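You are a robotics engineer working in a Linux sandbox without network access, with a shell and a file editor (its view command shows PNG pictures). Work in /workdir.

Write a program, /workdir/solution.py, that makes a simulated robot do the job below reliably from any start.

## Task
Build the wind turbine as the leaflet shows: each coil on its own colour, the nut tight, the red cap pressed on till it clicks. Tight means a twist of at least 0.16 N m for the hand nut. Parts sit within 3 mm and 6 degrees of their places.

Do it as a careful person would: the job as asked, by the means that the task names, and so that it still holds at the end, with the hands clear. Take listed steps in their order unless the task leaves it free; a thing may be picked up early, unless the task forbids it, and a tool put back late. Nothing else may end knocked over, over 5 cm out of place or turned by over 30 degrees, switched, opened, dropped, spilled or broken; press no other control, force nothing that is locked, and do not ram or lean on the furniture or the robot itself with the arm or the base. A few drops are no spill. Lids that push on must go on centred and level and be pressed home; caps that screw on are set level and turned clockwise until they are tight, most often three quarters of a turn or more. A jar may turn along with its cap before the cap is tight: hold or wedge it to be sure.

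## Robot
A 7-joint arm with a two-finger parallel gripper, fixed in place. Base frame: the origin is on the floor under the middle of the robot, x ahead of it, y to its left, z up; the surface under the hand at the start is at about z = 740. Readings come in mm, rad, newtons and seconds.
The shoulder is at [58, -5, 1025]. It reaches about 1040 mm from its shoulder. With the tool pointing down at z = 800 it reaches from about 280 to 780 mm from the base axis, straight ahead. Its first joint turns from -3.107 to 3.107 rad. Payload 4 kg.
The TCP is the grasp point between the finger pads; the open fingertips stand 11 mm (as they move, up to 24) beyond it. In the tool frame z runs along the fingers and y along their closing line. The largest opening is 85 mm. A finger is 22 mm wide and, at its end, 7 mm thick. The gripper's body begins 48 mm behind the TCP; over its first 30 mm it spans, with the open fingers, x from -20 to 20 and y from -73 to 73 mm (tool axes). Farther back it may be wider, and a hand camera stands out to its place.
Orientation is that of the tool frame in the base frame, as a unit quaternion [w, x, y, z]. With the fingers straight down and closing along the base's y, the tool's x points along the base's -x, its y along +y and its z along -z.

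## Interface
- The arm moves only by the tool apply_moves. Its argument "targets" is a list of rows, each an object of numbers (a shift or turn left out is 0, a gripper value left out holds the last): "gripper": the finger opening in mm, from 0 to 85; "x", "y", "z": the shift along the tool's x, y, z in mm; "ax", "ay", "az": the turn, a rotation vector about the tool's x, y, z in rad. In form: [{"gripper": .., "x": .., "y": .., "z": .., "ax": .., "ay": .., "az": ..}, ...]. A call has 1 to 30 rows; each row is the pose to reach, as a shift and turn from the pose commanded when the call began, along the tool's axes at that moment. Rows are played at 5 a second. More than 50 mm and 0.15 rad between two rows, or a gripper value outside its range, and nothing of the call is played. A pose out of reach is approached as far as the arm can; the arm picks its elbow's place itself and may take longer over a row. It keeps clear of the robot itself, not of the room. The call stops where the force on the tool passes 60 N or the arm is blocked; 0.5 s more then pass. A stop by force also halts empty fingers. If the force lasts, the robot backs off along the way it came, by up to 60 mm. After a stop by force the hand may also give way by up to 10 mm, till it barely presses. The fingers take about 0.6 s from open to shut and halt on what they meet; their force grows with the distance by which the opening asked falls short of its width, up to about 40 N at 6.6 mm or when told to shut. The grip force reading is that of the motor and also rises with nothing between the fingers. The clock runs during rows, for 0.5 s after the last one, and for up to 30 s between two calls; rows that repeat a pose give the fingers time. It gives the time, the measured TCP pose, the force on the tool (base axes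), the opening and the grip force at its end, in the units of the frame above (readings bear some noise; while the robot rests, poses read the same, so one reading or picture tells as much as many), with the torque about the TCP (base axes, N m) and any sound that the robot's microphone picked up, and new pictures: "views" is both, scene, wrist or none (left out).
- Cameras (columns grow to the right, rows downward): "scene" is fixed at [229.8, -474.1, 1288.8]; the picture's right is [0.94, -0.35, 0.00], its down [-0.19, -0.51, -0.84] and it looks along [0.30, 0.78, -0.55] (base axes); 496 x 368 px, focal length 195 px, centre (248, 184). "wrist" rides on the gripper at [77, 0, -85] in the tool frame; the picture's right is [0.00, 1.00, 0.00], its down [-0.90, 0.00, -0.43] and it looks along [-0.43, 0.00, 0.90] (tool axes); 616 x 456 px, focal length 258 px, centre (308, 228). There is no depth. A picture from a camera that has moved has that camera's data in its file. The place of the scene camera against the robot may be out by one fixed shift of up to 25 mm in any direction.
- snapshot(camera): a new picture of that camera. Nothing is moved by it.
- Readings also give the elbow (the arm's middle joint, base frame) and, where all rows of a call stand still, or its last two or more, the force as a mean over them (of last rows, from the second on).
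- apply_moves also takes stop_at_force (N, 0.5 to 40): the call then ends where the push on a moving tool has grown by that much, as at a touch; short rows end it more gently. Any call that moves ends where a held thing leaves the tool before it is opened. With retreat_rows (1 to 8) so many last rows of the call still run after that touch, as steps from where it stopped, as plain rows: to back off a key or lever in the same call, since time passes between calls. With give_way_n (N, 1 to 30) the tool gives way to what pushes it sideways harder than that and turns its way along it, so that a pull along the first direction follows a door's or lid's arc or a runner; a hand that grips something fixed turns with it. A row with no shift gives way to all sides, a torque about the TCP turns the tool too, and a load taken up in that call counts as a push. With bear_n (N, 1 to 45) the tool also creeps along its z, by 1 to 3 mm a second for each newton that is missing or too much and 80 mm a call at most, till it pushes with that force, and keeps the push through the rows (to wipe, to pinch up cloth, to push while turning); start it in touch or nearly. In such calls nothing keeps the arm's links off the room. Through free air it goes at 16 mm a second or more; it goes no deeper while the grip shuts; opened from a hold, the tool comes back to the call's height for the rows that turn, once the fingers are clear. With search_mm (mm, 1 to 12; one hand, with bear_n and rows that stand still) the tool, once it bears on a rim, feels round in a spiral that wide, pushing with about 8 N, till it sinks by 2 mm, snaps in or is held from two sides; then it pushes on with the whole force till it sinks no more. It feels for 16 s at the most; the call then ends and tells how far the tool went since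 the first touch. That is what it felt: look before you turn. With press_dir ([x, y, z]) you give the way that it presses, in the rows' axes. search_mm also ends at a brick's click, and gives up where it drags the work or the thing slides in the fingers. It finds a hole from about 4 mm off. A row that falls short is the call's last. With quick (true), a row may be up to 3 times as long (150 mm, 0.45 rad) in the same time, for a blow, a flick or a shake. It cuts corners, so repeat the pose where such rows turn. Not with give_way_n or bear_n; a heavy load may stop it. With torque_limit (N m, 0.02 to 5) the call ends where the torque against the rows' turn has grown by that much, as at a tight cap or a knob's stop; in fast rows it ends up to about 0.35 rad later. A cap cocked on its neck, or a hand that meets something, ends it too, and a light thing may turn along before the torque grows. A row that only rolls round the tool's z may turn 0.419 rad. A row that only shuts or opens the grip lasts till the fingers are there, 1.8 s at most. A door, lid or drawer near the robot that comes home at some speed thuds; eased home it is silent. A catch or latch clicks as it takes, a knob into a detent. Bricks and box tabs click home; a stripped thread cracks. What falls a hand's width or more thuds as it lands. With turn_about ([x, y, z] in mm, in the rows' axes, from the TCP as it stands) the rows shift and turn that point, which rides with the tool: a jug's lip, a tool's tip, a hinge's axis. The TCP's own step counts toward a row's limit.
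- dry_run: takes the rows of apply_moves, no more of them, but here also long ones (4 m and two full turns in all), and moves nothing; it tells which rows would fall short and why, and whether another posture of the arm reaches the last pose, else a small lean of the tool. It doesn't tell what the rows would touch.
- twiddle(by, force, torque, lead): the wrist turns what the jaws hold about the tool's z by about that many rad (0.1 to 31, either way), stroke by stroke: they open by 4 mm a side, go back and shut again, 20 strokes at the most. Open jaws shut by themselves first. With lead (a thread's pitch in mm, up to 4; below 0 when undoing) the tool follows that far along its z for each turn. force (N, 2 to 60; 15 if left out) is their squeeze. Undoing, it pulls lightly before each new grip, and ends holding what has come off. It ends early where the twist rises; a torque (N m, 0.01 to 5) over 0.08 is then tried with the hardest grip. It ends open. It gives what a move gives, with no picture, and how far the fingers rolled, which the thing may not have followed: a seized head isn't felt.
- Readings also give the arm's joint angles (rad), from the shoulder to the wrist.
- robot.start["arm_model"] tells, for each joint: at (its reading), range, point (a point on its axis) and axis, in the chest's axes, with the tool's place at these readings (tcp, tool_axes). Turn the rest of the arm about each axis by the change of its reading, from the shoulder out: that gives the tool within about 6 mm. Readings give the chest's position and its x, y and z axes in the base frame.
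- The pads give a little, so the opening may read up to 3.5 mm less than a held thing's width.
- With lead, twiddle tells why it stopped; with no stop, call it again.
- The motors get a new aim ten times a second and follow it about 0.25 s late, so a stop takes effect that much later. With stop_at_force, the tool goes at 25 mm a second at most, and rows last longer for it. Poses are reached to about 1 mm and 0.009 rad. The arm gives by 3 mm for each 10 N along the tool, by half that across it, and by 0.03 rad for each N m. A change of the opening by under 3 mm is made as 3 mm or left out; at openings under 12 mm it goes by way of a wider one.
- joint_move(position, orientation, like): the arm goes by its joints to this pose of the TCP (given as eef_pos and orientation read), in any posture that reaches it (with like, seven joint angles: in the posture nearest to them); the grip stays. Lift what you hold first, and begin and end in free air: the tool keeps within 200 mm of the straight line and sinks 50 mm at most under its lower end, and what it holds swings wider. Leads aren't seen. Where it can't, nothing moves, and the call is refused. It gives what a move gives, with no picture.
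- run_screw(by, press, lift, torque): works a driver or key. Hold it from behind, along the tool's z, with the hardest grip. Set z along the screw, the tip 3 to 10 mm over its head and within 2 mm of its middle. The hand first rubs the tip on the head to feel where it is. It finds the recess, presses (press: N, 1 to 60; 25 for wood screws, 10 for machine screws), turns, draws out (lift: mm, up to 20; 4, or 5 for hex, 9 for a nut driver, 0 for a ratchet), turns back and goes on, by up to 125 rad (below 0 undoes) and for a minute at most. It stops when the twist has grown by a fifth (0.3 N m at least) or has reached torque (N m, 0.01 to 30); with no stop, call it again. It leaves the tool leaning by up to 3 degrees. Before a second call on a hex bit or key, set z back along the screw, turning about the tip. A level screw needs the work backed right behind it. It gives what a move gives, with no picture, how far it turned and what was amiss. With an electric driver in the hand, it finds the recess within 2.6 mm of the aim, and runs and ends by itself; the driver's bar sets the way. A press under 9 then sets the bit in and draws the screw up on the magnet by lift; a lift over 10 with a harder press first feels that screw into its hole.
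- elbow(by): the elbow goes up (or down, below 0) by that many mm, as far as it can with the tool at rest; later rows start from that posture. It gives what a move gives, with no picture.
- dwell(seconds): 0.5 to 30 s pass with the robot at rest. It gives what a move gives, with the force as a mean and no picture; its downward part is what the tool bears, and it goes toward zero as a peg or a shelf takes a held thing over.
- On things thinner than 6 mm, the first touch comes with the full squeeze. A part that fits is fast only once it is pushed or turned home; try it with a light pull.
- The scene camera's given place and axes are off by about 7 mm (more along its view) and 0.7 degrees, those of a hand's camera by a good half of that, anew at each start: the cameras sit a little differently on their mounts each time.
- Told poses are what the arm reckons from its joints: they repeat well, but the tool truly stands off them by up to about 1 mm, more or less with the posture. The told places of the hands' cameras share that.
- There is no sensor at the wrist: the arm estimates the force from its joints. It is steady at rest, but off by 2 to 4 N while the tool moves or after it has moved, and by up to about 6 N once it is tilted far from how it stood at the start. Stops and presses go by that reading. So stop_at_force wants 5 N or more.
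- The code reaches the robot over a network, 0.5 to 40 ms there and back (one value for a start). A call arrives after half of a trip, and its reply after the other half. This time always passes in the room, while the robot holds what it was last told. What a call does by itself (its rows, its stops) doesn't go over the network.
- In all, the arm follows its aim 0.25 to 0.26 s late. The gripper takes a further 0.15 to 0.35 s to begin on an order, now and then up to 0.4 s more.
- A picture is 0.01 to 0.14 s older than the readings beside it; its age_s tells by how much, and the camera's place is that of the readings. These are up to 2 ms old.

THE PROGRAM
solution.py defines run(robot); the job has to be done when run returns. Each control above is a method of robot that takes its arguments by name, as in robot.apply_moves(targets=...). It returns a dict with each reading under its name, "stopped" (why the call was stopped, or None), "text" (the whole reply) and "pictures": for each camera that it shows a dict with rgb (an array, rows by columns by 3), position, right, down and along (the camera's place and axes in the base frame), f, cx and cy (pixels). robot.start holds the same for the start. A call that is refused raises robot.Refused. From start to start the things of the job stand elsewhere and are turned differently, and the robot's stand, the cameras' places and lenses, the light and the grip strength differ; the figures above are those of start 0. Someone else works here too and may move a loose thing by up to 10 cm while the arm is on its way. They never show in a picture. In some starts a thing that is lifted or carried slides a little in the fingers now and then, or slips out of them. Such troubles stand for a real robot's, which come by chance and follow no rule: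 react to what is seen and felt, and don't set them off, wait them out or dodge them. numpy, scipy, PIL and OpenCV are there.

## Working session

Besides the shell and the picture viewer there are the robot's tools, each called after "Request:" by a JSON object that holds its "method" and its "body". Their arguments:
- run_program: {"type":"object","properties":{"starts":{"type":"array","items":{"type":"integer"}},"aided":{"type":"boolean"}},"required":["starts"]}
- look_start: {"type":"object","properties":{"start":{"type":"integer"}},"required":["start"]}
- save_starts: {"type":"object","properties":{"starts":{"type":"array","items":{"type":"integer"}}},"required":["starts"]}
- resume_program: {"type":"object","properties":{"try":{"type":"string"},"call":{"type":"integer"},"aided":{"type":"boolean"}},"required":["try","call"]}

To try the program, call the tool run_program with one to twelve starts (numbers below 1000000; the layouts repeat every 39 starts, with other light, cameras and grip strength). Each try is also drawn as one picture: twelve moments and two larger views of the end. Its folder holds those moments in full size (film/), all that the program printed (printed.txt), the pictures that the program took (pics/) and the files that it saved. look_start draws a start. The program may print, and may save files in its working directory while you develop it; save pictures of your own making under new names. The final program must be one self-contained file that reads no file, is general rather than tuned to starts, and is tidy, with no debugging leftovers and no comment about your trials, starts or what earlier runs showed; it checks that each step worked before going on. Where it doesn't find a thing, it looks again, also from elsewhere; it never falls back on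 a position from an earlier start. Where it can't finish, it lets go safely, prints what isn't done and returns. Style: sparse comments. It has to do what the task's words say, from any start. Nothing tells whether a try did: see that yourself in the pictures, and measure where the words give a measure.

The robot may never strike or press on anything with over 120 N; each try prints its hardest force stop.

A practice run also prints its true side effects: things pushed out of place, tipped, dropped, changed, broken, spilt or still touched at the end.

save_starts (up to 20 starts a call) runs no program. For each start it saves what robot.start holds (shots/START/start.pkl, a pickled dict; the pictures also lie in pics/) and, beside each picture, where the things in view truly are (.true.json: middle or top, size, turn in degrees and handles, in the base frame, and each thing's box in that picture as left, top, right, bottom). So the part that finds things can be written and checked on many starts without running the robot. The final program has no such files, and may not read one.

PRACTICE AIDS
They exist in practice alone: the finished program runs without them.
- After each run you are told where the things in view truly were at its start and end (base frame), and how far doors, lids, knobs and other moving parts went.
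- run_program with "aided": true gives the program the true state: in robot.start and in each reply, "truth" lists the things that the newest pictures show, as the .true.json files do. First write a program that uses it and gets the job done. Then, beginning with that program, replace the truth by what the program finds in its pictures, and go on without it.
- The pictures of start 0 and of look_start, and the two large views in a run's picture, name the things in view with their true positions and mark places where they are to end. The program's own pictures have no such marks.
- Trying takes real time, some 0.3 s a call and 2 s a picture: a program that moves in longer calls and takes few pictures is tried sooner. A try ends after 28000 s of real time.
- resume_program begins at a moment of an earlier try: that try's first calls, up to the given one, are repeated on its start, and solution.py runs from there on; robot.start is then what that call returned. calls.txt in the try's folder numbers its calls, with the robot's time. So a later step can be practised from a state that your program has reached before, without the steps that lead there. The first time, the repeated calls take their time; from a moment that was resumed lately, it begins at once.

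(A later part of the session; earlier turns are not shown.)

```bash
cd /workdir && cat src/d_arm.py src/e_plan.py
```

```text
# ---------------------------------------------------------------- moving

GIVE = 0.3  # mm per newton along the tool


class Arm:
    """Moves the tool to poses in the base frame and keeps track of the commanded one."""

    def __init__(self, robot):
        self.robot, self.bias, self.heard = robot, np.eye(4), ""
        self.note(robot.start)
        self.aim = self.pose.copy()

    def note(self, reply):
        w, x, y, z = reply["orientation"]
        self.reply, self.opening = reply, reply["grip_width"]
        self.force = np.array(reply["ft_force"])
        self.heard += str(reply.get("heard") or "")
        if reply.get("heard"):  #dbg
            log("HEARD", reply["heard"])  #dbg
        self.pose = frame(reply["eef_pos"] + self.bias[:3, 3],
                          self.bias[:3, :3] @ Rotation.from_quat([x, y, z, w]).as_matrix())

    @property
    def turn(self):
        """The tool's yaw from the azimuth; the last joint tells to which side it has passed a half turn."""
        wrist = self.reply["joint angles"][6]
        return wrist + wrap(to_state(self.pose)[3] - wrist)

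    def settle(self, reply, aim=None):
        self.note(reply)
        short = bool(reply["stopped"]) or "out of reach" in reply["text"]
        if short:  #dbg
            log("SHORT", reply["stopped"] or reply["text"][-200:].replace("\n", " | "))  #dbg
        if aim is None or short:
            self.aim = self.pose.copy()
        else:
            # The arm lands with some scatter round what was commanded, so small errors count only a little.
            error = np.r_[(self.pose - aim)[:3, 3], rotvec(self.pose[:3, :3] @ aim[:3, :3].T)]
            share = 1.0 if np.linalg.norm(error[:3]) > 2.5 else 0.15
            self.aim = nudged(aim, error * share * (np.linalg.norm(self.force) < 4.5))
        return not short

    def play(self, poses, opening=None, **options):
        """Runs through the poses, a row each; tells whether the last was reached."""
        for start in range(0, len(poses), 30):
            chunk, rows = poses[start:start + 30], []
            for pose in chunk:
                step = inv(self.aim) @ pose
                values = np.r_[step[:3, 3], rotvec(step[:3, :3])]
                rows.append(dict(zip(("x", "y", "z", "ax", "ay", "az"), values.tolist())))
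                if opening is not None:
                    rows[-1]["gripper"] = float(opening)
            if not self.settle(self.robot.apply_moves(targets=rows, **options), chunk[-1]):
                return False
        return True

    def line(self, goal, step=25.0, rest=0, **options):
        return self.play(steps(self.aim, goal, step, 0.12) + [goal] * rest, **options)

    def rise(self, by, **options):
        return self.line(raised(self.aim, by), **options)

    def grip(self, opening):
        self.play([self.aim] * 3, max(opening, 0))

    def bear(self, force, **options):
        """Presses straight down with a force, then eases off."""
        down = (-self.aim[2, :3]).tolist()
        self.settle(self.robot.apply_moves(targets=[{}] * 6, bear_n=force, press_dir=down, **options))
        log("   bear", force, options, self.pose[:3, 3], self.force, self.reply["text"].split("chest axes")[1][55:].replace("\n", " | "))  #dbg
        rest, self.aim = self.aim, raised(self.aim, -GIVE * max(self.force[2], 0))
        self.line(rest)

    def roll(self, by, opening, sink=0.0, **options):
        """Sets the grip, then turns about the tool's z; tells how far, and whether all the way."""
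        start, before = raised(self.aim, -sink), self.turn
        n = int(abs(by) / 0.41) + 1
        done = self.play([self.aim] + [start @ flat([0, 0, 0], by * k / n) for k in range(not sink, n + 1)],
                         opening, **options)
        log("   roll", round(by, 2), done, round(before - self.turn, 2), self.pose[:3, 3], self.force, self.reply["wrist_torque"], self.opening, np.round(self.reply["joint angles"], 2))  #dbg
        return before - self.turn, done

    def elbow_up(self, goal):
        """Goes to a pose by the joints, in the posture that the planning assumes."""
        x, y, z, w = Rotation.from_matrix(goal[:3, :3]).as_quat().tolist()
        like = posture(goal[:3, 3], goal[:3, :3])[0].tolist()
        self.settle(self.robot.joint_move(position=goal[:3, 3].tolist(), orientation=[w, x, y, z], like=like))

    def mind_elbow(self, in_free_air):
        if in_free_air and abs(wrap(self.reply["joint angles"][2])) > 0.5 and gap(self.aim[:3, 3], SHOULDER) > 380:
            with suppress(self.robot.Refused):
                self.elbow_up(self.aim)
        if self.reply["elbow"][2] < posture(self.aim[:3, 3], self.aim[:3, :3])[2][2] - 14:
            self.note(self.robot.elbow(by=200))

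    def picture(self):
        self.note(self.robot.apply_moves(targets=[{}], views="wrist"))
        return self.reply["pictures"]["wrist"]

    def adopt(self, tool):
        """Learns the readings' offset from a picture's data, which do not have it."""
        log("   pic", pose_error(tool, self.aim), "q", np.round(self.reply["joint angles"], 1), "F", self.force)  #dbg
        error = 0.3 * np.r_[(tool - self.pose)[:3, 3], rotvec(tool[:3, :3] @ self.pose[:3, :3].T)]
        self.bias, self.aim, self.pose = nudged(self.bias, error), nudged(self.aim, error), tool.copy()
# ---------------------------------------------------------------- planning

FAR, CRUISE, SHAFT_REACH = 30.0, 82.0, 645.0
LEANS = {"scoop": (0, 18, -18), "nut": (0,), "cap": (0,), "bush": (0, 35),
         **{c + " coil": (0, 18, -18, 35, -35) for c in COLOURS}}
ANY_LEAN = (0, -18, 35, -35, -48, -60)
Grasp = namedtuple("Grasp", "hold width opening cost")
Plan = namedtuple("Plan", "part grasp tool seat")
Shove = namedtuple("Shove", "tool shift opening")


class Seat(namedtuple("Seat", "kind parent offset")):
    """A place for a part: on a built part or, without a parent, on the table."""

    @property
    def pose(self):
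        return self.parent.pose @ self.offset if self.parent else self.offset

    @property
    def on_shaft(self):
        return bool(self.parent) and gap(self.offset[:3, 3], (0, 0)) < 1


def pinch(at, yaw, lean, height, width, past=None):
    """The tool pose whose pads close on the upright line through a point, their lowest corner at a height."""
    R, side = attitude(yaw, lean), 1 if lean >= 0 else -1
    offset = 11 - 7.5 * min(abs(lean) / (35 * DEG), 1.3) if past is None else 22 * np.cos(lean) - past
    return frame(at + polar(side * offset, yaw, height) - R @ [side * 11, 0, tip_length(width)], R)


def grasps(kind, leans=None):
    """The ways to hold a part, in its own frame and leaving out symmetric twins."""
    shape, found = SHAPES[kind], []
    for lean in np.array(leans or LEANS.get(kind, (35,))) * DEG:
        if kind == "scoop":
            for a, flip in itertools.product(np.arange(54, 127, 12) * DEG, (-1, 1)):
                hold = pinch(polar(SCOOP_ARC - 1.3, a), a + flip * np.pi / 2, lean, 36, 7)
                found.append(Grasp(hold, 6 + 5 * abs(np.sin(lean)), 22, 25 * abs(lean) + 3 * abs(a - np.pi / 2)))
        elif kind.endswith("disc"):
            # The pads have to come down between the inner pegs.
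            ways = [(a, 0, 0) for a in range(0, 120, 15)] if shape.pegs is None else \
                [(0, 0, 0), (-6, 0, 2), (6, 0, 2), (60, -1.3, 0)]
            for turn, shift, cost in ways if abs(lean) > 30 * DEG else ():
                yaw = turn * DEG + (shape.pegs or 0)
                hold = pinch(polar(shift, yaw), yaw + np.pi * (lean < 0), lean, shape.thickness + 5.5, 26)
                found.append(Grasp(hold, 26, 40, cost + 12 * abs(lean)))
        else:
            width = 2 * shape.radius
            found.append(Grasp(pinch(np.zeros(3), 0.0, lean, 2.5, width), width, width + 14, 12 * abs(lean)))
    return found


def side_grasps(kind, leans=(55, 45, 65, 35, 75, 90)):
    """The ways to hold a part that lies on its side, with the pads clear of what it lies on."""
    radius = SHAPES[kind].radius
    width, height, depths, yaws = (66.6, 28, (4.6, 12), (-90, 90)) if kind == "scoop" else \
        (2 * radius, 1.5, (min(radius - 1.8, 12),), (0,))
    return [Grasp(pinch(np.zeros(3), yaw * DEG, side * lean * DEG, height, width, past), width, width + 15,
                  abs(lean - 55) / 8 + 4 * (past < max(depths)))
            for lean in leans for side in (1, -1) for yaw in yaws for past in depths]


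def all_grasps(part):
    fallen = tilt_of(part.pose) > FALLEN and part.shape.radius < 80
    return (side_grasps(part.kind) if fallen else []) + grasps(part.kind, ANY_LEAN)


def twins(shape, pose):
    """The poses in which a part looks the same; of a round part, one has its y level."""
    if not shape.period:
        pose = pose @ flat([0, 0, 0], np.arctan2(pose[2, 1], pose[2, 0]))
    poses = [pose]
    if tilt_of(pose) > FALLEN and shape.fallen is not shape:
        poses.append(pose @ frame(UP * shape.height, rot([np.pi, 0, 0])))
    return np.array([p @ flat([0, 0, 0], a) for p in poses for a in np.arange(0, 6.28, shape.period or 10 * DEG)])


def backed(poses):
    """Tool poses drawn back along the fingers till these are clear of the shaft."""
    return poses @ frame([0, 0, -70 if np.max(abs(heading(poses)[1])) > 0.3 else -42])


def lowest(poses, spheres):
    return (poses[:, 2, 3, None] + poses[:, 2, :3] @ spheres[:, :3].T - spheres[:, 3]).min(1)


def cylinder_gaps(points, cylinders):
    side = np.linalg.norm(points[:, None, :2] - cylinders[:, :2], axis=-1) - cylinders[:, 2]
    above = np.maximum(points[:, 2:] - cylinders[:, 4], cylinders[:, 3] - points[:, 2:])
    return (np.hypot(side.clip(0), above.clip(0)) + np.maximum(side, above).clip(None, 0)).min(1)


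def to_state(T):
    """A tool pose as radius, azimuth, height, yaw from the azimuth and lean."""
    p, (yaw, lean) = T[..., :3, 3], heading(T)
    radius = np.linalg.norm((p - SHOULDER)[..., :2], axis=-1)
    return np.stack([radius, azimuth(p), p[..., 2], wrap(yaw - azimuth(p)), lean], -1)


def to_poses(states):
    radius, az, z, yaw, lean = states.T
    poses = np.tile(np.eye(4), (len(states), 1, 1))
    poses[:, :3, 3], poses[:, :3, :3] = polar(radius, az, z) + [SHOULDER[0], 0, 0], attitude(yaw + az, lean)
    return poses


def rows_between(a, b):
    radius, az, z, yaw, lean = np.moveaxis(b - a, -1, 0)
    length = np.sqrt(radius ** 2 + z ** 2 + (np.maximum(a[..., 0], b[..., 0]) * az) ** 2)
    return np.maximum(length / 36, np.hypot(az + yaw, lean) / 0.125)


def between(a, b, density=1):
    n = int(rows_between(a, b) * density) + 1
    return a + (b - a) * (np.arange(1, n + 1) / n)[:, None]


def connect(start, goal, advance, table):
    """Grows a tree of free moves from either state till they meet; advance tells how far a move gets."""
    rng, trees = np.random.default_rng(0), ([[start]], [[goal]])
    low, high = np.minimum(start, goal), np.maximum(start, goal)
    low = [340, low[1] - 0.3, table + 110, low[3] - 0.4, -0.4]
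    high = [700, high[1] + 0.3, table + 380, high[3] + 0.4, 0.6]

    def grow(tree, target):
        branch = tree[rows_between(np.array([b[-1] for b in tree]), target).argmin()]
        tip = advance(branch[-1], target)
        if tip is not branch[-1]:
            tree.append(branch := branch + [tip])
        return branch

    for k in range(2500):
        tree, other = trees[k % 2], trees[1 - k % 2]
        if k < 6:
            target = tree[0][0] + [0, 0, 60 * (k // 2), 0, 0]
        elif rng.random() < 0.5:
            target = rng.uniform(low, high)
        else:
            target = tree[rng.integers(len(tree))][-1] + rng.normal(0, [50, 0.1, 40, 0.2, 0.12])
        branch = grow(tree, target)
        meeting = grow(other, branch[-1])
        if meeting[-1] is branch[-1]:
            return (branch + meeting[-2::-1])[::-1 if k % 2 else 1]
    raise Trouble("there is no free way for the arm")


def shorten(path, advance):
    """Cuts a path's corners where the way is free; each corner costs a pause."""
    def cost(p):
        return sum(rows_between(a, b) + 3 for a, b in zip(p, p[1:]))

    rng, tried = np.random.default_rng(0), set()
    for _ in range(90):
        if len(path) < 3:
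            break
        i, j = np.sort(rng.choice(len(path) - 1, 2, replace=False))
        s, t = rng.uniform(-1, 1, 2).clip(0)
        a, b = path[i] + s * (path[i + 1] - path[i]), path[j + 1] + t * (path[j] - path[j + 1])
        trial = path[:i + 1] + [a] * int(s > 0) + [b] * int(t > 0) + path[j + 1:]
        if cost(trial) < cost(path) - 1 and (*a, *b) not in tried:
            tried.add((*a, *b))
            path = trial if advance(a, b) is b else path
    return path


class Bench:
    """What stands on the table, and the ways round it."""

    def __init__(self, table):
        self.table, self.things, self.ever_bare = table, [], np.zeros(CELLS, bool)
        self.set_clutter(np.zeros((0, 3)), self.ever_bare)

    def set_clutter(self, tops, bare):
        columns = [tops[tops[:, 2] - d > self.table] - UP * d for d in range(0, 270, 30)]
        self.clutter, self.edge = cKDTree(np.vstack(columns + [[0, 0, 0]])), distance_transform_edt(bare) * CELL
        self.ever_bare |= bare

    def inland(self, p):
        """How far a point is from the edge of the bare table."""
        return self.edge[tuple(((p[:2] - CORNER) / CELL).astype(int).clip(0, np.array(CELLS) - 1))]

    def loose(self, kind=None):
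        return [t for t in self.things if not t.built and kind in (None, t.kind)]

    def stack(self):
        return [t for t in self.things if t.built]

    def plate(self):
        """The topmost of the base and the built discs."""
        return [t for t in self.stack() if t.shape.radius > 80][-1]

    def besides(self, *things):
        return [t for t in self.things if t not in things]

    @staticmethod
    def missing(things):
        return {kind: n - sum(t.kind == kind for t in things) for kind, n in KIT.items()}

    def add_to_stack(self, part):
        part.built = True
        self.things = self.besides(part) + [part]

    def move_stack(self, change):
        for thing in self.stack():
            thing.pose = change @ thing.pose

    def open_seats(self):
        """The seats that the leaflet's current step still has to fill."""
        stack, plate = self.stack(), self.plate()
        base, missing = stack[0], self.missing(stack)

        def vacant(seats):
            return [s for s in seats if not any(
                t.kind == s.kind and np.linalg.norm(t.at - s.pose[:3, 3]) < 10 for t in stack)]

        for colour in COLOURS:
            if missing[colour + " coil"]:
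                return vacant([Seat(colour + " coil", base, flat(seat_offset(k)))
                               for k in range(6) if COLOURS[k % 3] == colour])
        if missing["bearing"] == 2:
            return [Seat("bearing", base, flat(UP * 28))]
        if plate is base:
            return [Seat("magnet disc", base, flat(UP * 40, -90 * DEG))]
< truncated lines 329-333 >
...), pegs))]
        return [Seat(kind, plate, flat(UP * height))
                for kind, height in (("bearing", 23), ("bush", 35), ("nut", 47), ("cap", 63)) if missing[kind]][:1]

    def clearance(self, poses, spheres, things):
        """The least gap round the arm at each pose; far below 0 where the pose is out of reach."""
        p, R = poses[:, :3, 3], poses[:, :3, :3]
        _, room, elbow, wrist = posture(p, R)
        ok, result = room >= -0.03, np.full(len(poses), -99.0)
        if not ok.any():
            return result
        forearm = wrist[:, None] + (elbow - wrist)[:, None] * np.linspace(0.15, 1, 6)[:, None]
        centres = np.concatenate([p[:, None] + spheres[:, :3] @ R.transpose(0, 2, 1), forearm], 1)[ok]
        radii = np.broadcast_to(np.r_[spheres[:, 3], [52] * 6], centres.shape[:2])
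        low = centres[..., 2] - radii
        gaps = np.minimum(low - self.table + np.where(radii < 8, 14, 0), FAR)
        for thing in things:
            radius, height, slant = thing.shape.radius, thing.shape.height, thing.slant
            near = low < thing.at[2] + height + slant * radius + FAR
            near &= np.linalg.norm(centres[..., :2] - thing.at[:2], axis=-1) - radii < radius + slant * height + FAR
            if near.any():
                gaps[near] = np.minimum(gaps[near], cylinder_gaps(centres[near], thing.cylinders()) - radii[near])
        distance = self.clutter.query(centres, distance_upper_bound=90)[0]
        result[ok] = np.minimum(gaps, distance - radii - 6).min(1)
        return result

    def worst(self, stages, spheres, things):
        """The least clearance over several stages, each an array with a pose for every option."""
        level = abs(stages[0][:, 2, 1]) < 0.36
        least = FAR * (level & (lowest(stages[0], spheres) > self.table - 0.5))
        for poses in stages:
            alive = least > 0
            if alive.any():
                least[alive] = np.minimum(least[alive], self.clearance(poses[alive], spheres, things))
        return least

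    def route(self, start, goal, spheres, things):
        """Tool poses, a row each, that lead from start to goal clear of everything and above the parts."""
        ends = np.array([start, goal])
        slack, floors = np.minimum(self.clearance(ends, spheres, things) - 1, 5), lowest(ends, spheres) - 1

        def free(poses):
            away = np.linalg.norm(poses[:, None, :2, 3] - ends[:, :2, 3], axis=-1)
            ok = lowest(poses, spheres) >= np.minimum((floors + away).min(1), self.table + CRUISE - 6)
            ok &= posture(poses[:, :3, 3], poses[:, :3, :3])[1] > -0.02
            return ok & (self.clearance(poses, spheres, things) >= np.minimum((slack + 0.25 * away).min(1), 16))

        def advance(a, b):
            states = between(a, b, 3)
            for k in range(0, len(states), 12):
                ok = free(to_poses(states[k:k + 12]))
                if not ok.all():
                    return states[k + ok.argmin() - 1] if k + ok.argmin() else a
            return b

        path = shorten(connect(*to_state(ends), advance, self.table), advance)
        rows = [s for a, b in zip(path, path[1:]) for s in [*between(a, b), b, b]]
        return list(to_poses(np.array(rows))[:-3]) + [goal]

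    def lift(self, tool, spheres, part):
        """Rows that raise a part to cruising height; from near the table's edge they also lead inwards."""
        def way(shift, n):
            return [shifted(tool, UP * CRUISE * t + shift * min((t - 0.2) / 0.6, 1)) for t in np.linspace(0.2, 1, n)]

        shifts = [polar(length, a * DEG) for length in (30, 60) for a in range(0, 360, 30)] + [0 * UP]
        for shift in sorted(shifts, key=lambda d: 0.4 * np.linalg.norm(d) - min(self.inland(part.middle + d), 75)):
            if not shift.any() or self.clearance(np.array(way(shift, 13)[1:]), spheres, self.besides(part)).min() > 12:
                log("   lift", self.inland(part.middle), shift)  #dbg
                return way(shift, 5)

    def rate(self, stages, opening, things):
        """A cost for each option: low with room to spare, infinite without."""
        clear = self.worst(stages, hand_spheres(opening), things)
        room = np.min([posture(poses[:, :3, 3], poses[:, :3, :3])[1] for poses in stages], 0)
        cost = 30 / (1 + clear.clip(0, 14)) + 14 * (0.45 - room).clip(0) + 20 * abs(stages[0][:, 2, 1])
        return np.where((clear > 1) & (room > 0), cost, np.inf)

    def rate_picks(self, tools, grasp, things):
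        arrival = to_poses(to_state(raised(tools, CRUISE)))
        return self.rate([tools, arrival] + [raised(tools, d) for d in (15, 35, 58)], grasp.opening, things)

    def pickable(self, part, things):
        poses = twins(part.shape, part.pose)
        return any((self.rate_picks(poses @ g.hold, g, things) < 16).any() for g in all_grasps(part))

    def hemmed_in(self, kind, pose):
        """Whether the finished turbine would keep the hand from a part that stands there."""
        base = self.things[0]
        tower = [base] + [Thing("cover disc", raised(base.pose, z)) for z in range(40, 174, 19)]
        return gap(pose[:3, 3], base.at) < 330 and not self.pickable(Thing(kind, pose), tower)

    def entry_height(self, seat):
        """How far over its seat a part has to be to come in from the side."""
        return self.things[0].at[2] + SHAFT_TOP + 10 - seat.pose[2, 3] if seat.on_shaft else 24.0

    def rate_places(self, seats, hold, grasp, part):
        """The seats in all their equivalent turns, the tool's pose at each, and their costs."""
        seats = [seat._replace(offset=o) for seat in seats for o in twins(SHAPES[seat.kind], seat.offset)]
        tools, height = np.array([seat.pose @ hold for seat in seats]), self.entry_height(seats[0])
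        stages = [raised(tools, d) for d in np.linspace(0, height, 2 + int(height / 40))]
        if seats[0].on_shaft:
            others = [t for t in self.loose() if t is not part]
            return seats, tools, self.rate(stages + [backed(tools)], grasp.opening, others)
        return seats, tools, self.rate(stages + [raised(tools, 50)], grasp.width + 8, self.besides(part))

    def plan(self, parts, seats, ways=None):
        """The part, grasp and seat that leave the most room, with a short way between them; or None."""
        best, least = None, np.inf
        for grasp, part in itertools.product(sorted(ways or grasps(seats[0].kind), key=lambda g: g.cost), parts):
            if grasp.cost > least:
                break
            tools = twins(part.shape, part.pose) @ grasp.hold
            pick_costs = grasp.cost + self.rate_picks(tools, grasp, self.besides(part))
            if pick_costs.min() < least:
                places, ends, costs = self.rate_places(seats, grasp.hold, grasp, part)
                costs = costs + pick_costs[:, None] + 0.06 * rows_between(to_state(tools)[:, None], to_state(ends))
                i, j = np.unravel_index(costs.argmin(), costs.shape)
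                if costs[i, j] < least:
                    best, least = Plan(part, grasp, tools[i], places[j]), costs[i, j]
        log("plan", seats[0].kind, len(ways or ()), round(least, 1), best and [round(heading(T)[1] / DEG) for T in (best.tool, best.seat.pose @ best.grasp.hold)])  #dbg
        return best

    def plan_move(self, part, seats):
        """A plan that takes a part to one of some seats on the table, with any grasp."""
        return self.plan([part], seats, all_grasps(part)) if seats else None

    def free_seats(self, part):
        """Places on the bare table within easy reach, the roomiest first."""
        spots = CORNER + 8 * CELL * np.argwhere(np.ones_like(self.edge[::8, ::8]))
        room, reach = self.edge[::8, ::8].ravel() - 10, np.linalg.norm(spots - SHOULDER[:2], axis=1)
        for thing in self.besides(part):
            room = np.minimum(room, np.linalg.norm(spots - thing.at[:2], axis=1) - thing.shape.radius)
        room -= part.shape.radius
        merit = np.minimum(room, 60) - 0.4 * (abs(reach - 520) - 90).clip(0)
        merit -= 0.02 * np.linalg.norm(spots - part.at[:2], axis=1)
        merit[room < 12] = -np.inf
        best = []
        while len(best) < 8 and np.isfinite(merit.max()):
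            best.append(spots[merit.argmax()])
            merit[np.linalg.norm(spots - best[-1], axis=1) < 60] = -np.inf
        return [Seat(part.kind, None, flat(np.r_[spot, self.table], a))
                for spot in best for a in np.arange(0, part.shape.period or 0.1, 30 * DEG)]

    def plan_handover(self, parts, seats):
        """A plan that sets one of the parts down where it can be taken with a grasp that suits a seat."""
        for part in sorted(parts, key=lambda t: gap(t.at, SHOULDER)):
            fitting = [g for g in grasps(part.kind) if np.isfinite(self.rate_places(seats, g.hold, g, part)[2]).any()]
            spots = self.free_seats(part)
            if not (fitting and spots):
                continue
            poses = np.array([twins(part.shape, spot.pose) for spot in spots]).reshape(-1, 4, 4)
            costs = np.min([g.cost + self.rate_picks(poses @ g.hold, g, self.besides(part)) for g in fitting], 0)
            costs = costs.reshape(len(spots), -1).min(1)
            good = [spot for spot, cost in zip(spots, costs) if cost < costs.min() + 3]
            if plan := self.plan_move(part, good):
                return plan
        return None

    def plan_clearing(self, points):
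        """A plan that takes the loose part nearest to the points out of the way."""
        def distance(p):
            return min(gap(p, point) for point in points)

        for part in sorted(self.loose(), key=lambda t: distance(t.at) - t.shape.radius)[:5]:
            spots = [s for s in self.free_seats(part) if distance(s.pose[:3, 3]) > distance(part.at) + 60]
            if distance(part.at) > 1 and (plan := self.plan_move(part, spots)):
                return plan
        return None

    def plan_ahead(self, seats):
        """A plan that uses or moves a part while the stack is still low enough to get at it; or None."""
        for part in self.loose() if len(self.stack()) > 7 else ():
            if self.hemmed_in(part.kind, part.pose):
                spots = [s for s in self.free_seats(part) if not self.hemmed_in(s.kind, s.pose)]
                plan = self.plan([part], seats) if part.kind == seats[0].kind else None
                if plan := plan or self.plan_move(part, spots):
                    return plan
        return None

    def plan_rescue(self, part):
        """A plan that stands a fallen part up on the table or, failing that, lays it where this can be done."""
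        seats = self.free_seats(part)
        plan = self.plan_move(part, seats)
        if plan or not seats or tilt_of(part.pose) < FALLEN or part.shape.radius > 80:
            return plan
        lying = np.array([shifted(pose, seat.pose[:3, 3]) for seat in seats if not yaw_of(seat.pose)
                          for pose in resting(part.kind, (90, -90))])
        costs = np.min([self.rate_picks(lying @ flat([0, 0, 0], np.pi / 2 * (part.kind != "scoop")) @ g.hold, g,
                                        self.besides(part)) for g in side_grasps(part.kind, (55,))], 0)
        return self.plan_move(part, [Seat(part.kind, None, pose) for pose in lying[costs < costs.min() + 1]])

    def free_shifts(self, lengths, sides, reach):
        """The shifts of the stack that keep it clear of the rest and within a reach from the shoulder."""
        base = self.things[0]
        for length, side in itertools.product(lengths, sides):
            shift = -polar(length, azimuth(base.at) + side * DEG)
            way = base.at + shift * np.linspace(0.2, 1, 5)[:, None]
            clear = all(gap(p, t.at) > min(93 + t.shape.radius, gap(base.at, t.at)) for t in self.loose() for p in way)
            inland = self.inland(way[-1]) > min(self.inland(base.at), 130)
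            if clear and inland and 450 < gap(way[-1], SHOULDER) < reach:
                yield shift

    def plan_shove(self, tools, shift, opening):
        """The roomiest of some tool poses from which to shift the stack; or None."""
        way = [np.array([shifted(tool, shift * k) for tool in tools]) for k in np.linspace(0, 1, 5)]
        costs = self.rate(way + [backed(way[0]), backed(way[-1])], 30, self.loose())
        return Shove(tools[costs.argmin()], shift, opening) if np.isfinite(costs.min()) else None

    def plan_pull(self):
        """A low grip on the shaft that draws it within reach, since the nut and the cap need the hand upright."""
        tools = np.array([pinch(self.things[0].at, yaw, 35 * DEG, 36, 10) for yaw in np.arange(0, 6.28, 10 * DEG)])
        for shift in self.free_shifts(range(10, 160, 5), (0, 15, -15, 30, -30, 45, -45), SHAFT_REACH - 10):
            if plan := self.plan_shove(tools, shift, 0):
                return plan
        return None

    def plan_push(self, parts):
        """Fingertips on the base's rim, beside its stub, that push the stack away from a part that it hems in."""
        base = self.things[0]

        def frees(part, shift):
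            stack = [Thing(t.kind, shifted(t.pose, shift)) for t in self.stack()]
            return self.pickable(part, stack + [t for t in self.loose() if t is not part])

        for part in (t for t in parts if 85 < gap(t.middle, base.at) < 330 and not frees(t, 0)):
            for shift in self.free_shifts(range(40, 200, 20), sorted(range(-180, 180, 5), key=abs), SHAFT_REACH + 3):
                yaw = np.arctan2(-shift[1], -shift[0])
                tool = pinch(base.at + polar(88, yaw), yaw, 30 * DEG, 2.5, 30, past=0)
                plan = abs(wrap(yaw - yaw_of(base.pose))) > 0.5 and self.plan_shove(tool[None], shift, 30)
                if plan and frees(part, shift) and frees(part, shift - 15 * unit(shift)):
                    return plan
        return None

    def next_plan(self, seats):
        """A plan that fills one of the seats, or does what is needed first."""
        kind, base = seats[0].kind, self.things[0]
        for part in self.loose():
            if (part.slant > 0.02 or part.at[2] > self.table + 3) and (plan := self.plan_rescue(part)):
                return plan
        parts = self.loose(kind)
        if not parts:
            raise Trouble(f"no {kind} was found")
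        if gap(base.at, SHOULDER) > SHAFT_REACH and len(self.stack()) <= 7:
            plan = self.plan_pull() or (self.plan(parts, seats) if kind != "bearing" else None) \
                or self.plan_clearing([base.at - polar(90, azimuth(base.at))])
        else:
            plan = self.plan_ahead(seats) or self.plan(parts, seats)
        plan = plan or self.plan_handover(parts, seats) or self.plan_push(parts) \
            or self.plan_clearing([t.at for t in parts] + [seat.pose[:3, 3] for seat in seats])
        if plan is None:
            raise Trouble(f"there is no way to bring a {kind} to its place")
        return plan
```

```bash
cd /workdir && cat src/f_scout.py
```

```text
# ---------------------------------------------------------------- getting about and looking

TABLE = 740.0
# Rounds of pictures over the table: the hand's x values and y values.
OVERVIEWS = (((366, 586), (-300, -50, 200, 450)), ((366, 620), (-390, -220, 20, 280, 520)),
             ((376, 520, 660), (-340, -220, 20, 130, 380)))


class Scout:
    """Keeps the bench's picture of the table true."""

    def __init__(self, robot):
        self.arm, self.bench = Arm(robot), Bench(TABLE)
        self.mount, self.gains = np.zeros(6), np.ones(3)
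        self.held = self.in_hand = self.target = None
        self.calibrated, self.stale, self.doubted, self.rounds = False, True, [], 0

    def spheres(self, opening=None):
        """The hand and what it holds."""
        spheres = hand_spheres(round(max(opening or 0, self.arm.opening)))
        if self.held:
            hull = self.held.shape.spheres()
            spheres = np.vstack([spheres, np.c_[carry(self.in_hand, hull[:, :3]), hull[:, 3]]])
        return spheres

    def travel(self, goal, opening=None):
        spheres = self.spheres(opening)
        self.arm.mind_elbow(lowest(self.arm.aim[None], spheres)[0] > self.bench.table + SHAFT_TOP + 20)
        poses = self.bench.route(self.arm.aim, goal, spheres, self.bench.besides(self.held))
        poses = [row for a, b in zip([self.arm.aim] + poses, poses) for row in steps(a, b, 48, 0.145)]
        log("travel", len(poses), "rows to", to_state(goal) / [1, DEG, 1, DEG, DEG])  #dbg
        if not self.arm.play(poses, opening):
            raise Trouble(self.arm.reply["stopped"] or "the arm fell short on its way")

    def back_off(self):
        """Goes straight up as far as is free, since things may no longer be where they were."""
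        poses = np.array([raised(self.arm.aim, d) for d in range(0, 300, 15)])
        clear = self.bench.clearance(poses, self.spheres(), self.bench.besides(self.held))
        free = (clear >= min(clear[0], 1)) & (posture(poses[:, :3, 3], poses[:, :3, :3])[1] > 0.05)
        count = np.cumprod(free & (poses[:, 2, 3] < self.bench.table + 300)).sum()
        if count > 1:
            self.arm.line(poses[count - 1], 5, stop_at_force=15)

    def picture(self):
        picture = self.arm.picture()
        view = View(picture, self.arm.opening, self.mount, self.gains)
        self.arm.adopt(view.tool)
        if self.held:
            self.held.pose = view.tool @ self.in_hand
        keep(self, view, picture)  #dbg
        return view

    def look(self):
        """Takes a picture, and notes if something in it is no longer where it was."""
        view, bench = self.picture(), self.bench
        for thing in bench.loose() + [bench.plate()]:
            if thing is self.held or gap(thing.at, view.eye) > 300 or any(gap(thing.at, p) < 5 for p in self.doubted):
                continue
            match = view.match(thing.shape, thing.pose, bench.besides(thing), 3)
            if match.visible >= 25 and match.weight.sum() < 0.25 * match.visible:
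                log("DOUBT", thing.kind, thing.at, match.visible, match.weight.sum())  #dbg
                self.doubted.append(thing.at)
                self.stale = True
        return view

    def overview(self):
        columns, rows = OVERVIEWS[self.rounds % len(OVERVIEWS)]
        self.rounds += 1
        views = []
        for k, x in enumerate(columns):
            for y in rows[::-1] if k % 2 else rows:
                tool = frame([x, y, self.bench.table + 300], attitude(0, -25 * DEG))
                if self.bench.clearance(tool[None], hand_spheres(85), self.bench.things)[0] > 12:
                    self.travel(tool, 85)
                    views.append(self.picture())
        return views

    def from_above(self):
        """A picture of the stack, taken clear over the shaft."""
        self.travel(frame(self.bench.things[0].at + [-70, 0, 300], attitude(0, -22 * DEG)), 85)
        return self.picture()

    def viewpoint(self, points, yaw, lean, top):
        """A free pose with the given attitude that shows the points from near by, below a line in the picture."""
        centre, ticks = points.mean(0), np.arange(-200, 201, 25)
        places = np.array([(x, y, z) for x in ticks for y in ticks for z in (105, 135, 170)]) + centre
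        tools = np.tile(frame(centre, attitude(yaw + azimuth(centre), lean)), (len(places), 1, 1))
        tools[:, :3, 3] = places
        lenses = tools @ LENS
        local = (points - lenses[:, None, :3, 3]) @ lenses[:, :3, :3]
        u, v = np.moveaxis(local[..., :2] / local[..., 2:].clip(1), -1, 0)
        score = ((abs(u) < 1.05) & (v > -top) & (v < 0.15)).mean(1) - np.linalg.norm(local, axis=-1).mean(1) / 400
        best = tools[np.argsort(-score)[:150]]
        free = self.bench.clearance(best, hand_spheres(85), self.bench.things) > 22
        free &= lowest(best, hand_spheres(85)) > self.bench.table + CRUISE
        free &= posture(best[:, :3, 3], best[:, :3, :3])[1] > 0.12
        return best[free][0] if free.any() else None

    def close_views(self, points, attitudes, top=0.8):
        for yaw, lean in attitudes:
            tool = self.viewpoint(points, yaw * DEG, lean * DEG, top)
            if tool is not None:
                self.travel(tool, 85)
                yield self.picture()

    def unfold(self):
        arm = self.arm
        arm.rise(TABLE + 340 - arm.aim[2, 3])
        arm.line(frame(SHOULDER + polar(370, azimuth(arm.aim[:3, 3]), 85), arm.aim[:3, :3]))
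        arm.elbow_up(frame([400, -200, TABLE + 360], attitude(0, 0)))

    def learn_camera(self, views):
        """Finds the base, and from its coloured seats how the camera sits and how high the table is."""
        bench = self.bench
        gains = white_balance(views, TABLE)
        self.gains = self.gains * gains
        for view in views:
            view.tint(gains)
        chart = Chart(views, TABLE)
        bench.things = chart.find({"base": 1}, [], least=0.2)
        if not bench.things:
            raise Trouble("the base was not found")
        base = bench.things[0]
        base.built = True
        near = chart.best_views(base.at, 5) + [self.from_above()]
        self.adjust(views + near, near, all_round=False)
        chart = Chart(views, TABLE)
        bench.things += chart.find({k: 1 for k in KIT if k.endswith("disc")}, bench.things)
        bench.set_clutter(*chart.clutter(bench.things))
        if chart.stub_behind(base):
            base.pose = base.pose @ flat([0, 0, 0], np.pi)
        for view in self.close_views(carry(base.pose, polar(75, np.arange(12) * 30 * DEG, BASE_TOP)),
                                     ((0, -25), (90, 0), (140, 30), (150, 0), (-90, 0), (-140, 30))):
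            near.append(view)
            if refine([view], base.shape, search([view], base.shape, base.pose, (), 20, step=2)).quality < 0.3:
                raise Trouble("the base has been moved")
        self.adjust(views + near, near, all_round=True)
        bench.table, self.calibrated = base.at[2], True

    def adjust(self, views, near, all_round):
        base = self.bench.things[0]
        mount, base.pose, quality = calibrate(near, base.pose, self.mount, all_round)
        log("calibrated", mount, base.at, yaw_of(base.pose) / DEG, quality, len(near))  #dbg
        if quality < 0.6:
            raise Trouble("the pictures of the base do not agree")
        self.mount = mount
        for view in views:
            view.remount(mount)

    def survey(self):
        """Looks over the whole table and lists the loose parts afresh; what has moved gets a closer look."""
        bench, views = self.bench, self.overview()
        known = bench.besides(self.target) if self.calibrated else None
        if self.calibrated:
            self.find_stack(views)
        else:
            self.learn_camera(views)
        stack = bench.stack()
        chart = Chart(views, bench.table, stack[1:])
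        bench.things = stack + chart.find(bench.missing(stack), stack)
        bench.set_clutter(*chart.clutter(bench.things))
        for part in bench.loose() if known else ():
            if not any(t.kind == part.kind and np.linalg.norm(t.at - part.at) < 5 for t in known):
                bench.things.remove(part)
                self.inspect(part)
        log("SURVEY missing", {k: n for k, n in bench.missing(bench.things).items() if n})  #dbg
        for t in bench.loose():  #dbg
            log("   found", t.kind, t.at, round(yaw_of(t.pose) / DEG, 1), round(getattr(t, "merit", 0), 2))  #dbg
        return chart

    def find_stack(self, views):
        plate = self.bench.plate()
        near = Chart(views, plate.at[2]).best_views(plate.at)
        found = self.track(near) or self.track(near, 8, 1.5) or self.track(near, 110, 2.5)
        if not (found and self.track([self.from_above()], 3)):
            raise Trouble("the base was not found again")

    def inspect(self, guess):
        """Looks from all round at what may be a part, and lists it if it is one."""
        bench, points = self.bench, guess.middle + polar(min(guess.shape.radius, 25), np.arange(6) * 60 * DEG)
        bench.things.append(guess)
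        views = list(self.close_views(points, ((135, 15), (70, 5), (0, -25), (-70, 5), (-135, 15)), 0.3))
        bench.things.remove(guess)
        fit = fit_stray(views, guess, bench.things, bench.table)
        part = Thing(guess.kind, fit.pose)
        exposed = fit.quality * fit.count > 0.4 * sum(len(v.edges(part.shape, part.pose)[0]) for v in views)
        alone = all(np.linalg.norm(t.middle - part.middle) > 10 for t in bench.things)
        if fit.quality > 0.5 and exposed and alone and (part.slant > 0.3 or colour_fits(views, part.kind, part.pose)):
            bench.things.append(part)

    def hunt(self, chart, near):
        """Looks for the parts that are neither built in nor standing on the table."""
        bench = self.bench
        for kind in filter(bench.missing(bench.things).get, KIT):
            for guess in suspects(chart, kind, bench.things, bench.ever_bare, near)[:5]:
                log("SUSPECT", kind, guess.middle, round(tilt_of(guess.pose) / DEG))  #dbg
                if bench.missing(bench.things)[kind]:
                    self.inspect(guess)

    def track(self, views, span=0, step=1.0):
        """Updates where the stack stands, from its top plate; false if the views show that it is not there."""
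        plate = self.bench.plate()
        others, guess = self.bench.besides(plate), plate.pose
        if span:
            guess = search(views, plate.shape, guess, others if span < 20 else (), span, 10 * DEG, step)
        fit = refine(views, plate.shape, guess, others if span < 20 else (), (2, 2, 1, 0, 0, 0.05))
        log("   track", plate.kind, pose_error(fit.pose, plate.pose), round(fit.quality, 2), fit.count)  #dbg
        if fit.quality > 0.45 and fit.count >= 25:
            self.bench.move_stack(fit.pose @ inv(plate.pose))
        return fit.quality > 0.45 or fit.count < 12 and not span

    def watch_stack(self):
        """Looks at the stack from where the hand is, since the arm's small errors change with its posture."""
        view = self.look()
        if not (self.track([view]) or self.track([view], 8)):
            raise Trouble("the base has been moved")
        return view

    def sight(self, part, views, span):
        """Updates where a loose part stands."""
        if self.stale:
            raise Trouble("something has been moved")
        others = self.bench.besides(part)
        guess = search(views, part.shape, part.pose, others, span, 4 * DEG * bool(part.shape.period or part.slant))
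        # From near by, even the arm's small error in height can spoil a fit.
        fit = better(*(refine(views, part.shape, guess, others, (30, 30, z, 0, 0, 1), (2, 1.5)) for z in (0, 1)))
        log("   sight", part.kind, pose_error(fit.pose, part.pose), round(fit.quality, 2), fit.count)  #dbg
        if fit.count < 15:
            return
        if fit.quality < (0.45 if part.slant < 0.3 else 0.3):
            raise Trouble(f"the {part.kind} is not where it was")
        part.pose = fit.pose

    def seated(self, seat, views, part=None):
        """Whether the pictures show a part in its seat."""
        fit = refine(views, SHAPES[seat.kind], seat.pose, self.bench.besides(part), (2, 2, 1, 0, 0, 0.05))
        log("   placed", seat.kind, pose_error(fit.pose, seat.pose), round(fit.quality, 2), fit.count)  #dbg
        return fit.quality > 0.35 and np.linalg.norm(fit.pose[:3, 3] - seat.pose[:3, 3]) < 2.8
```

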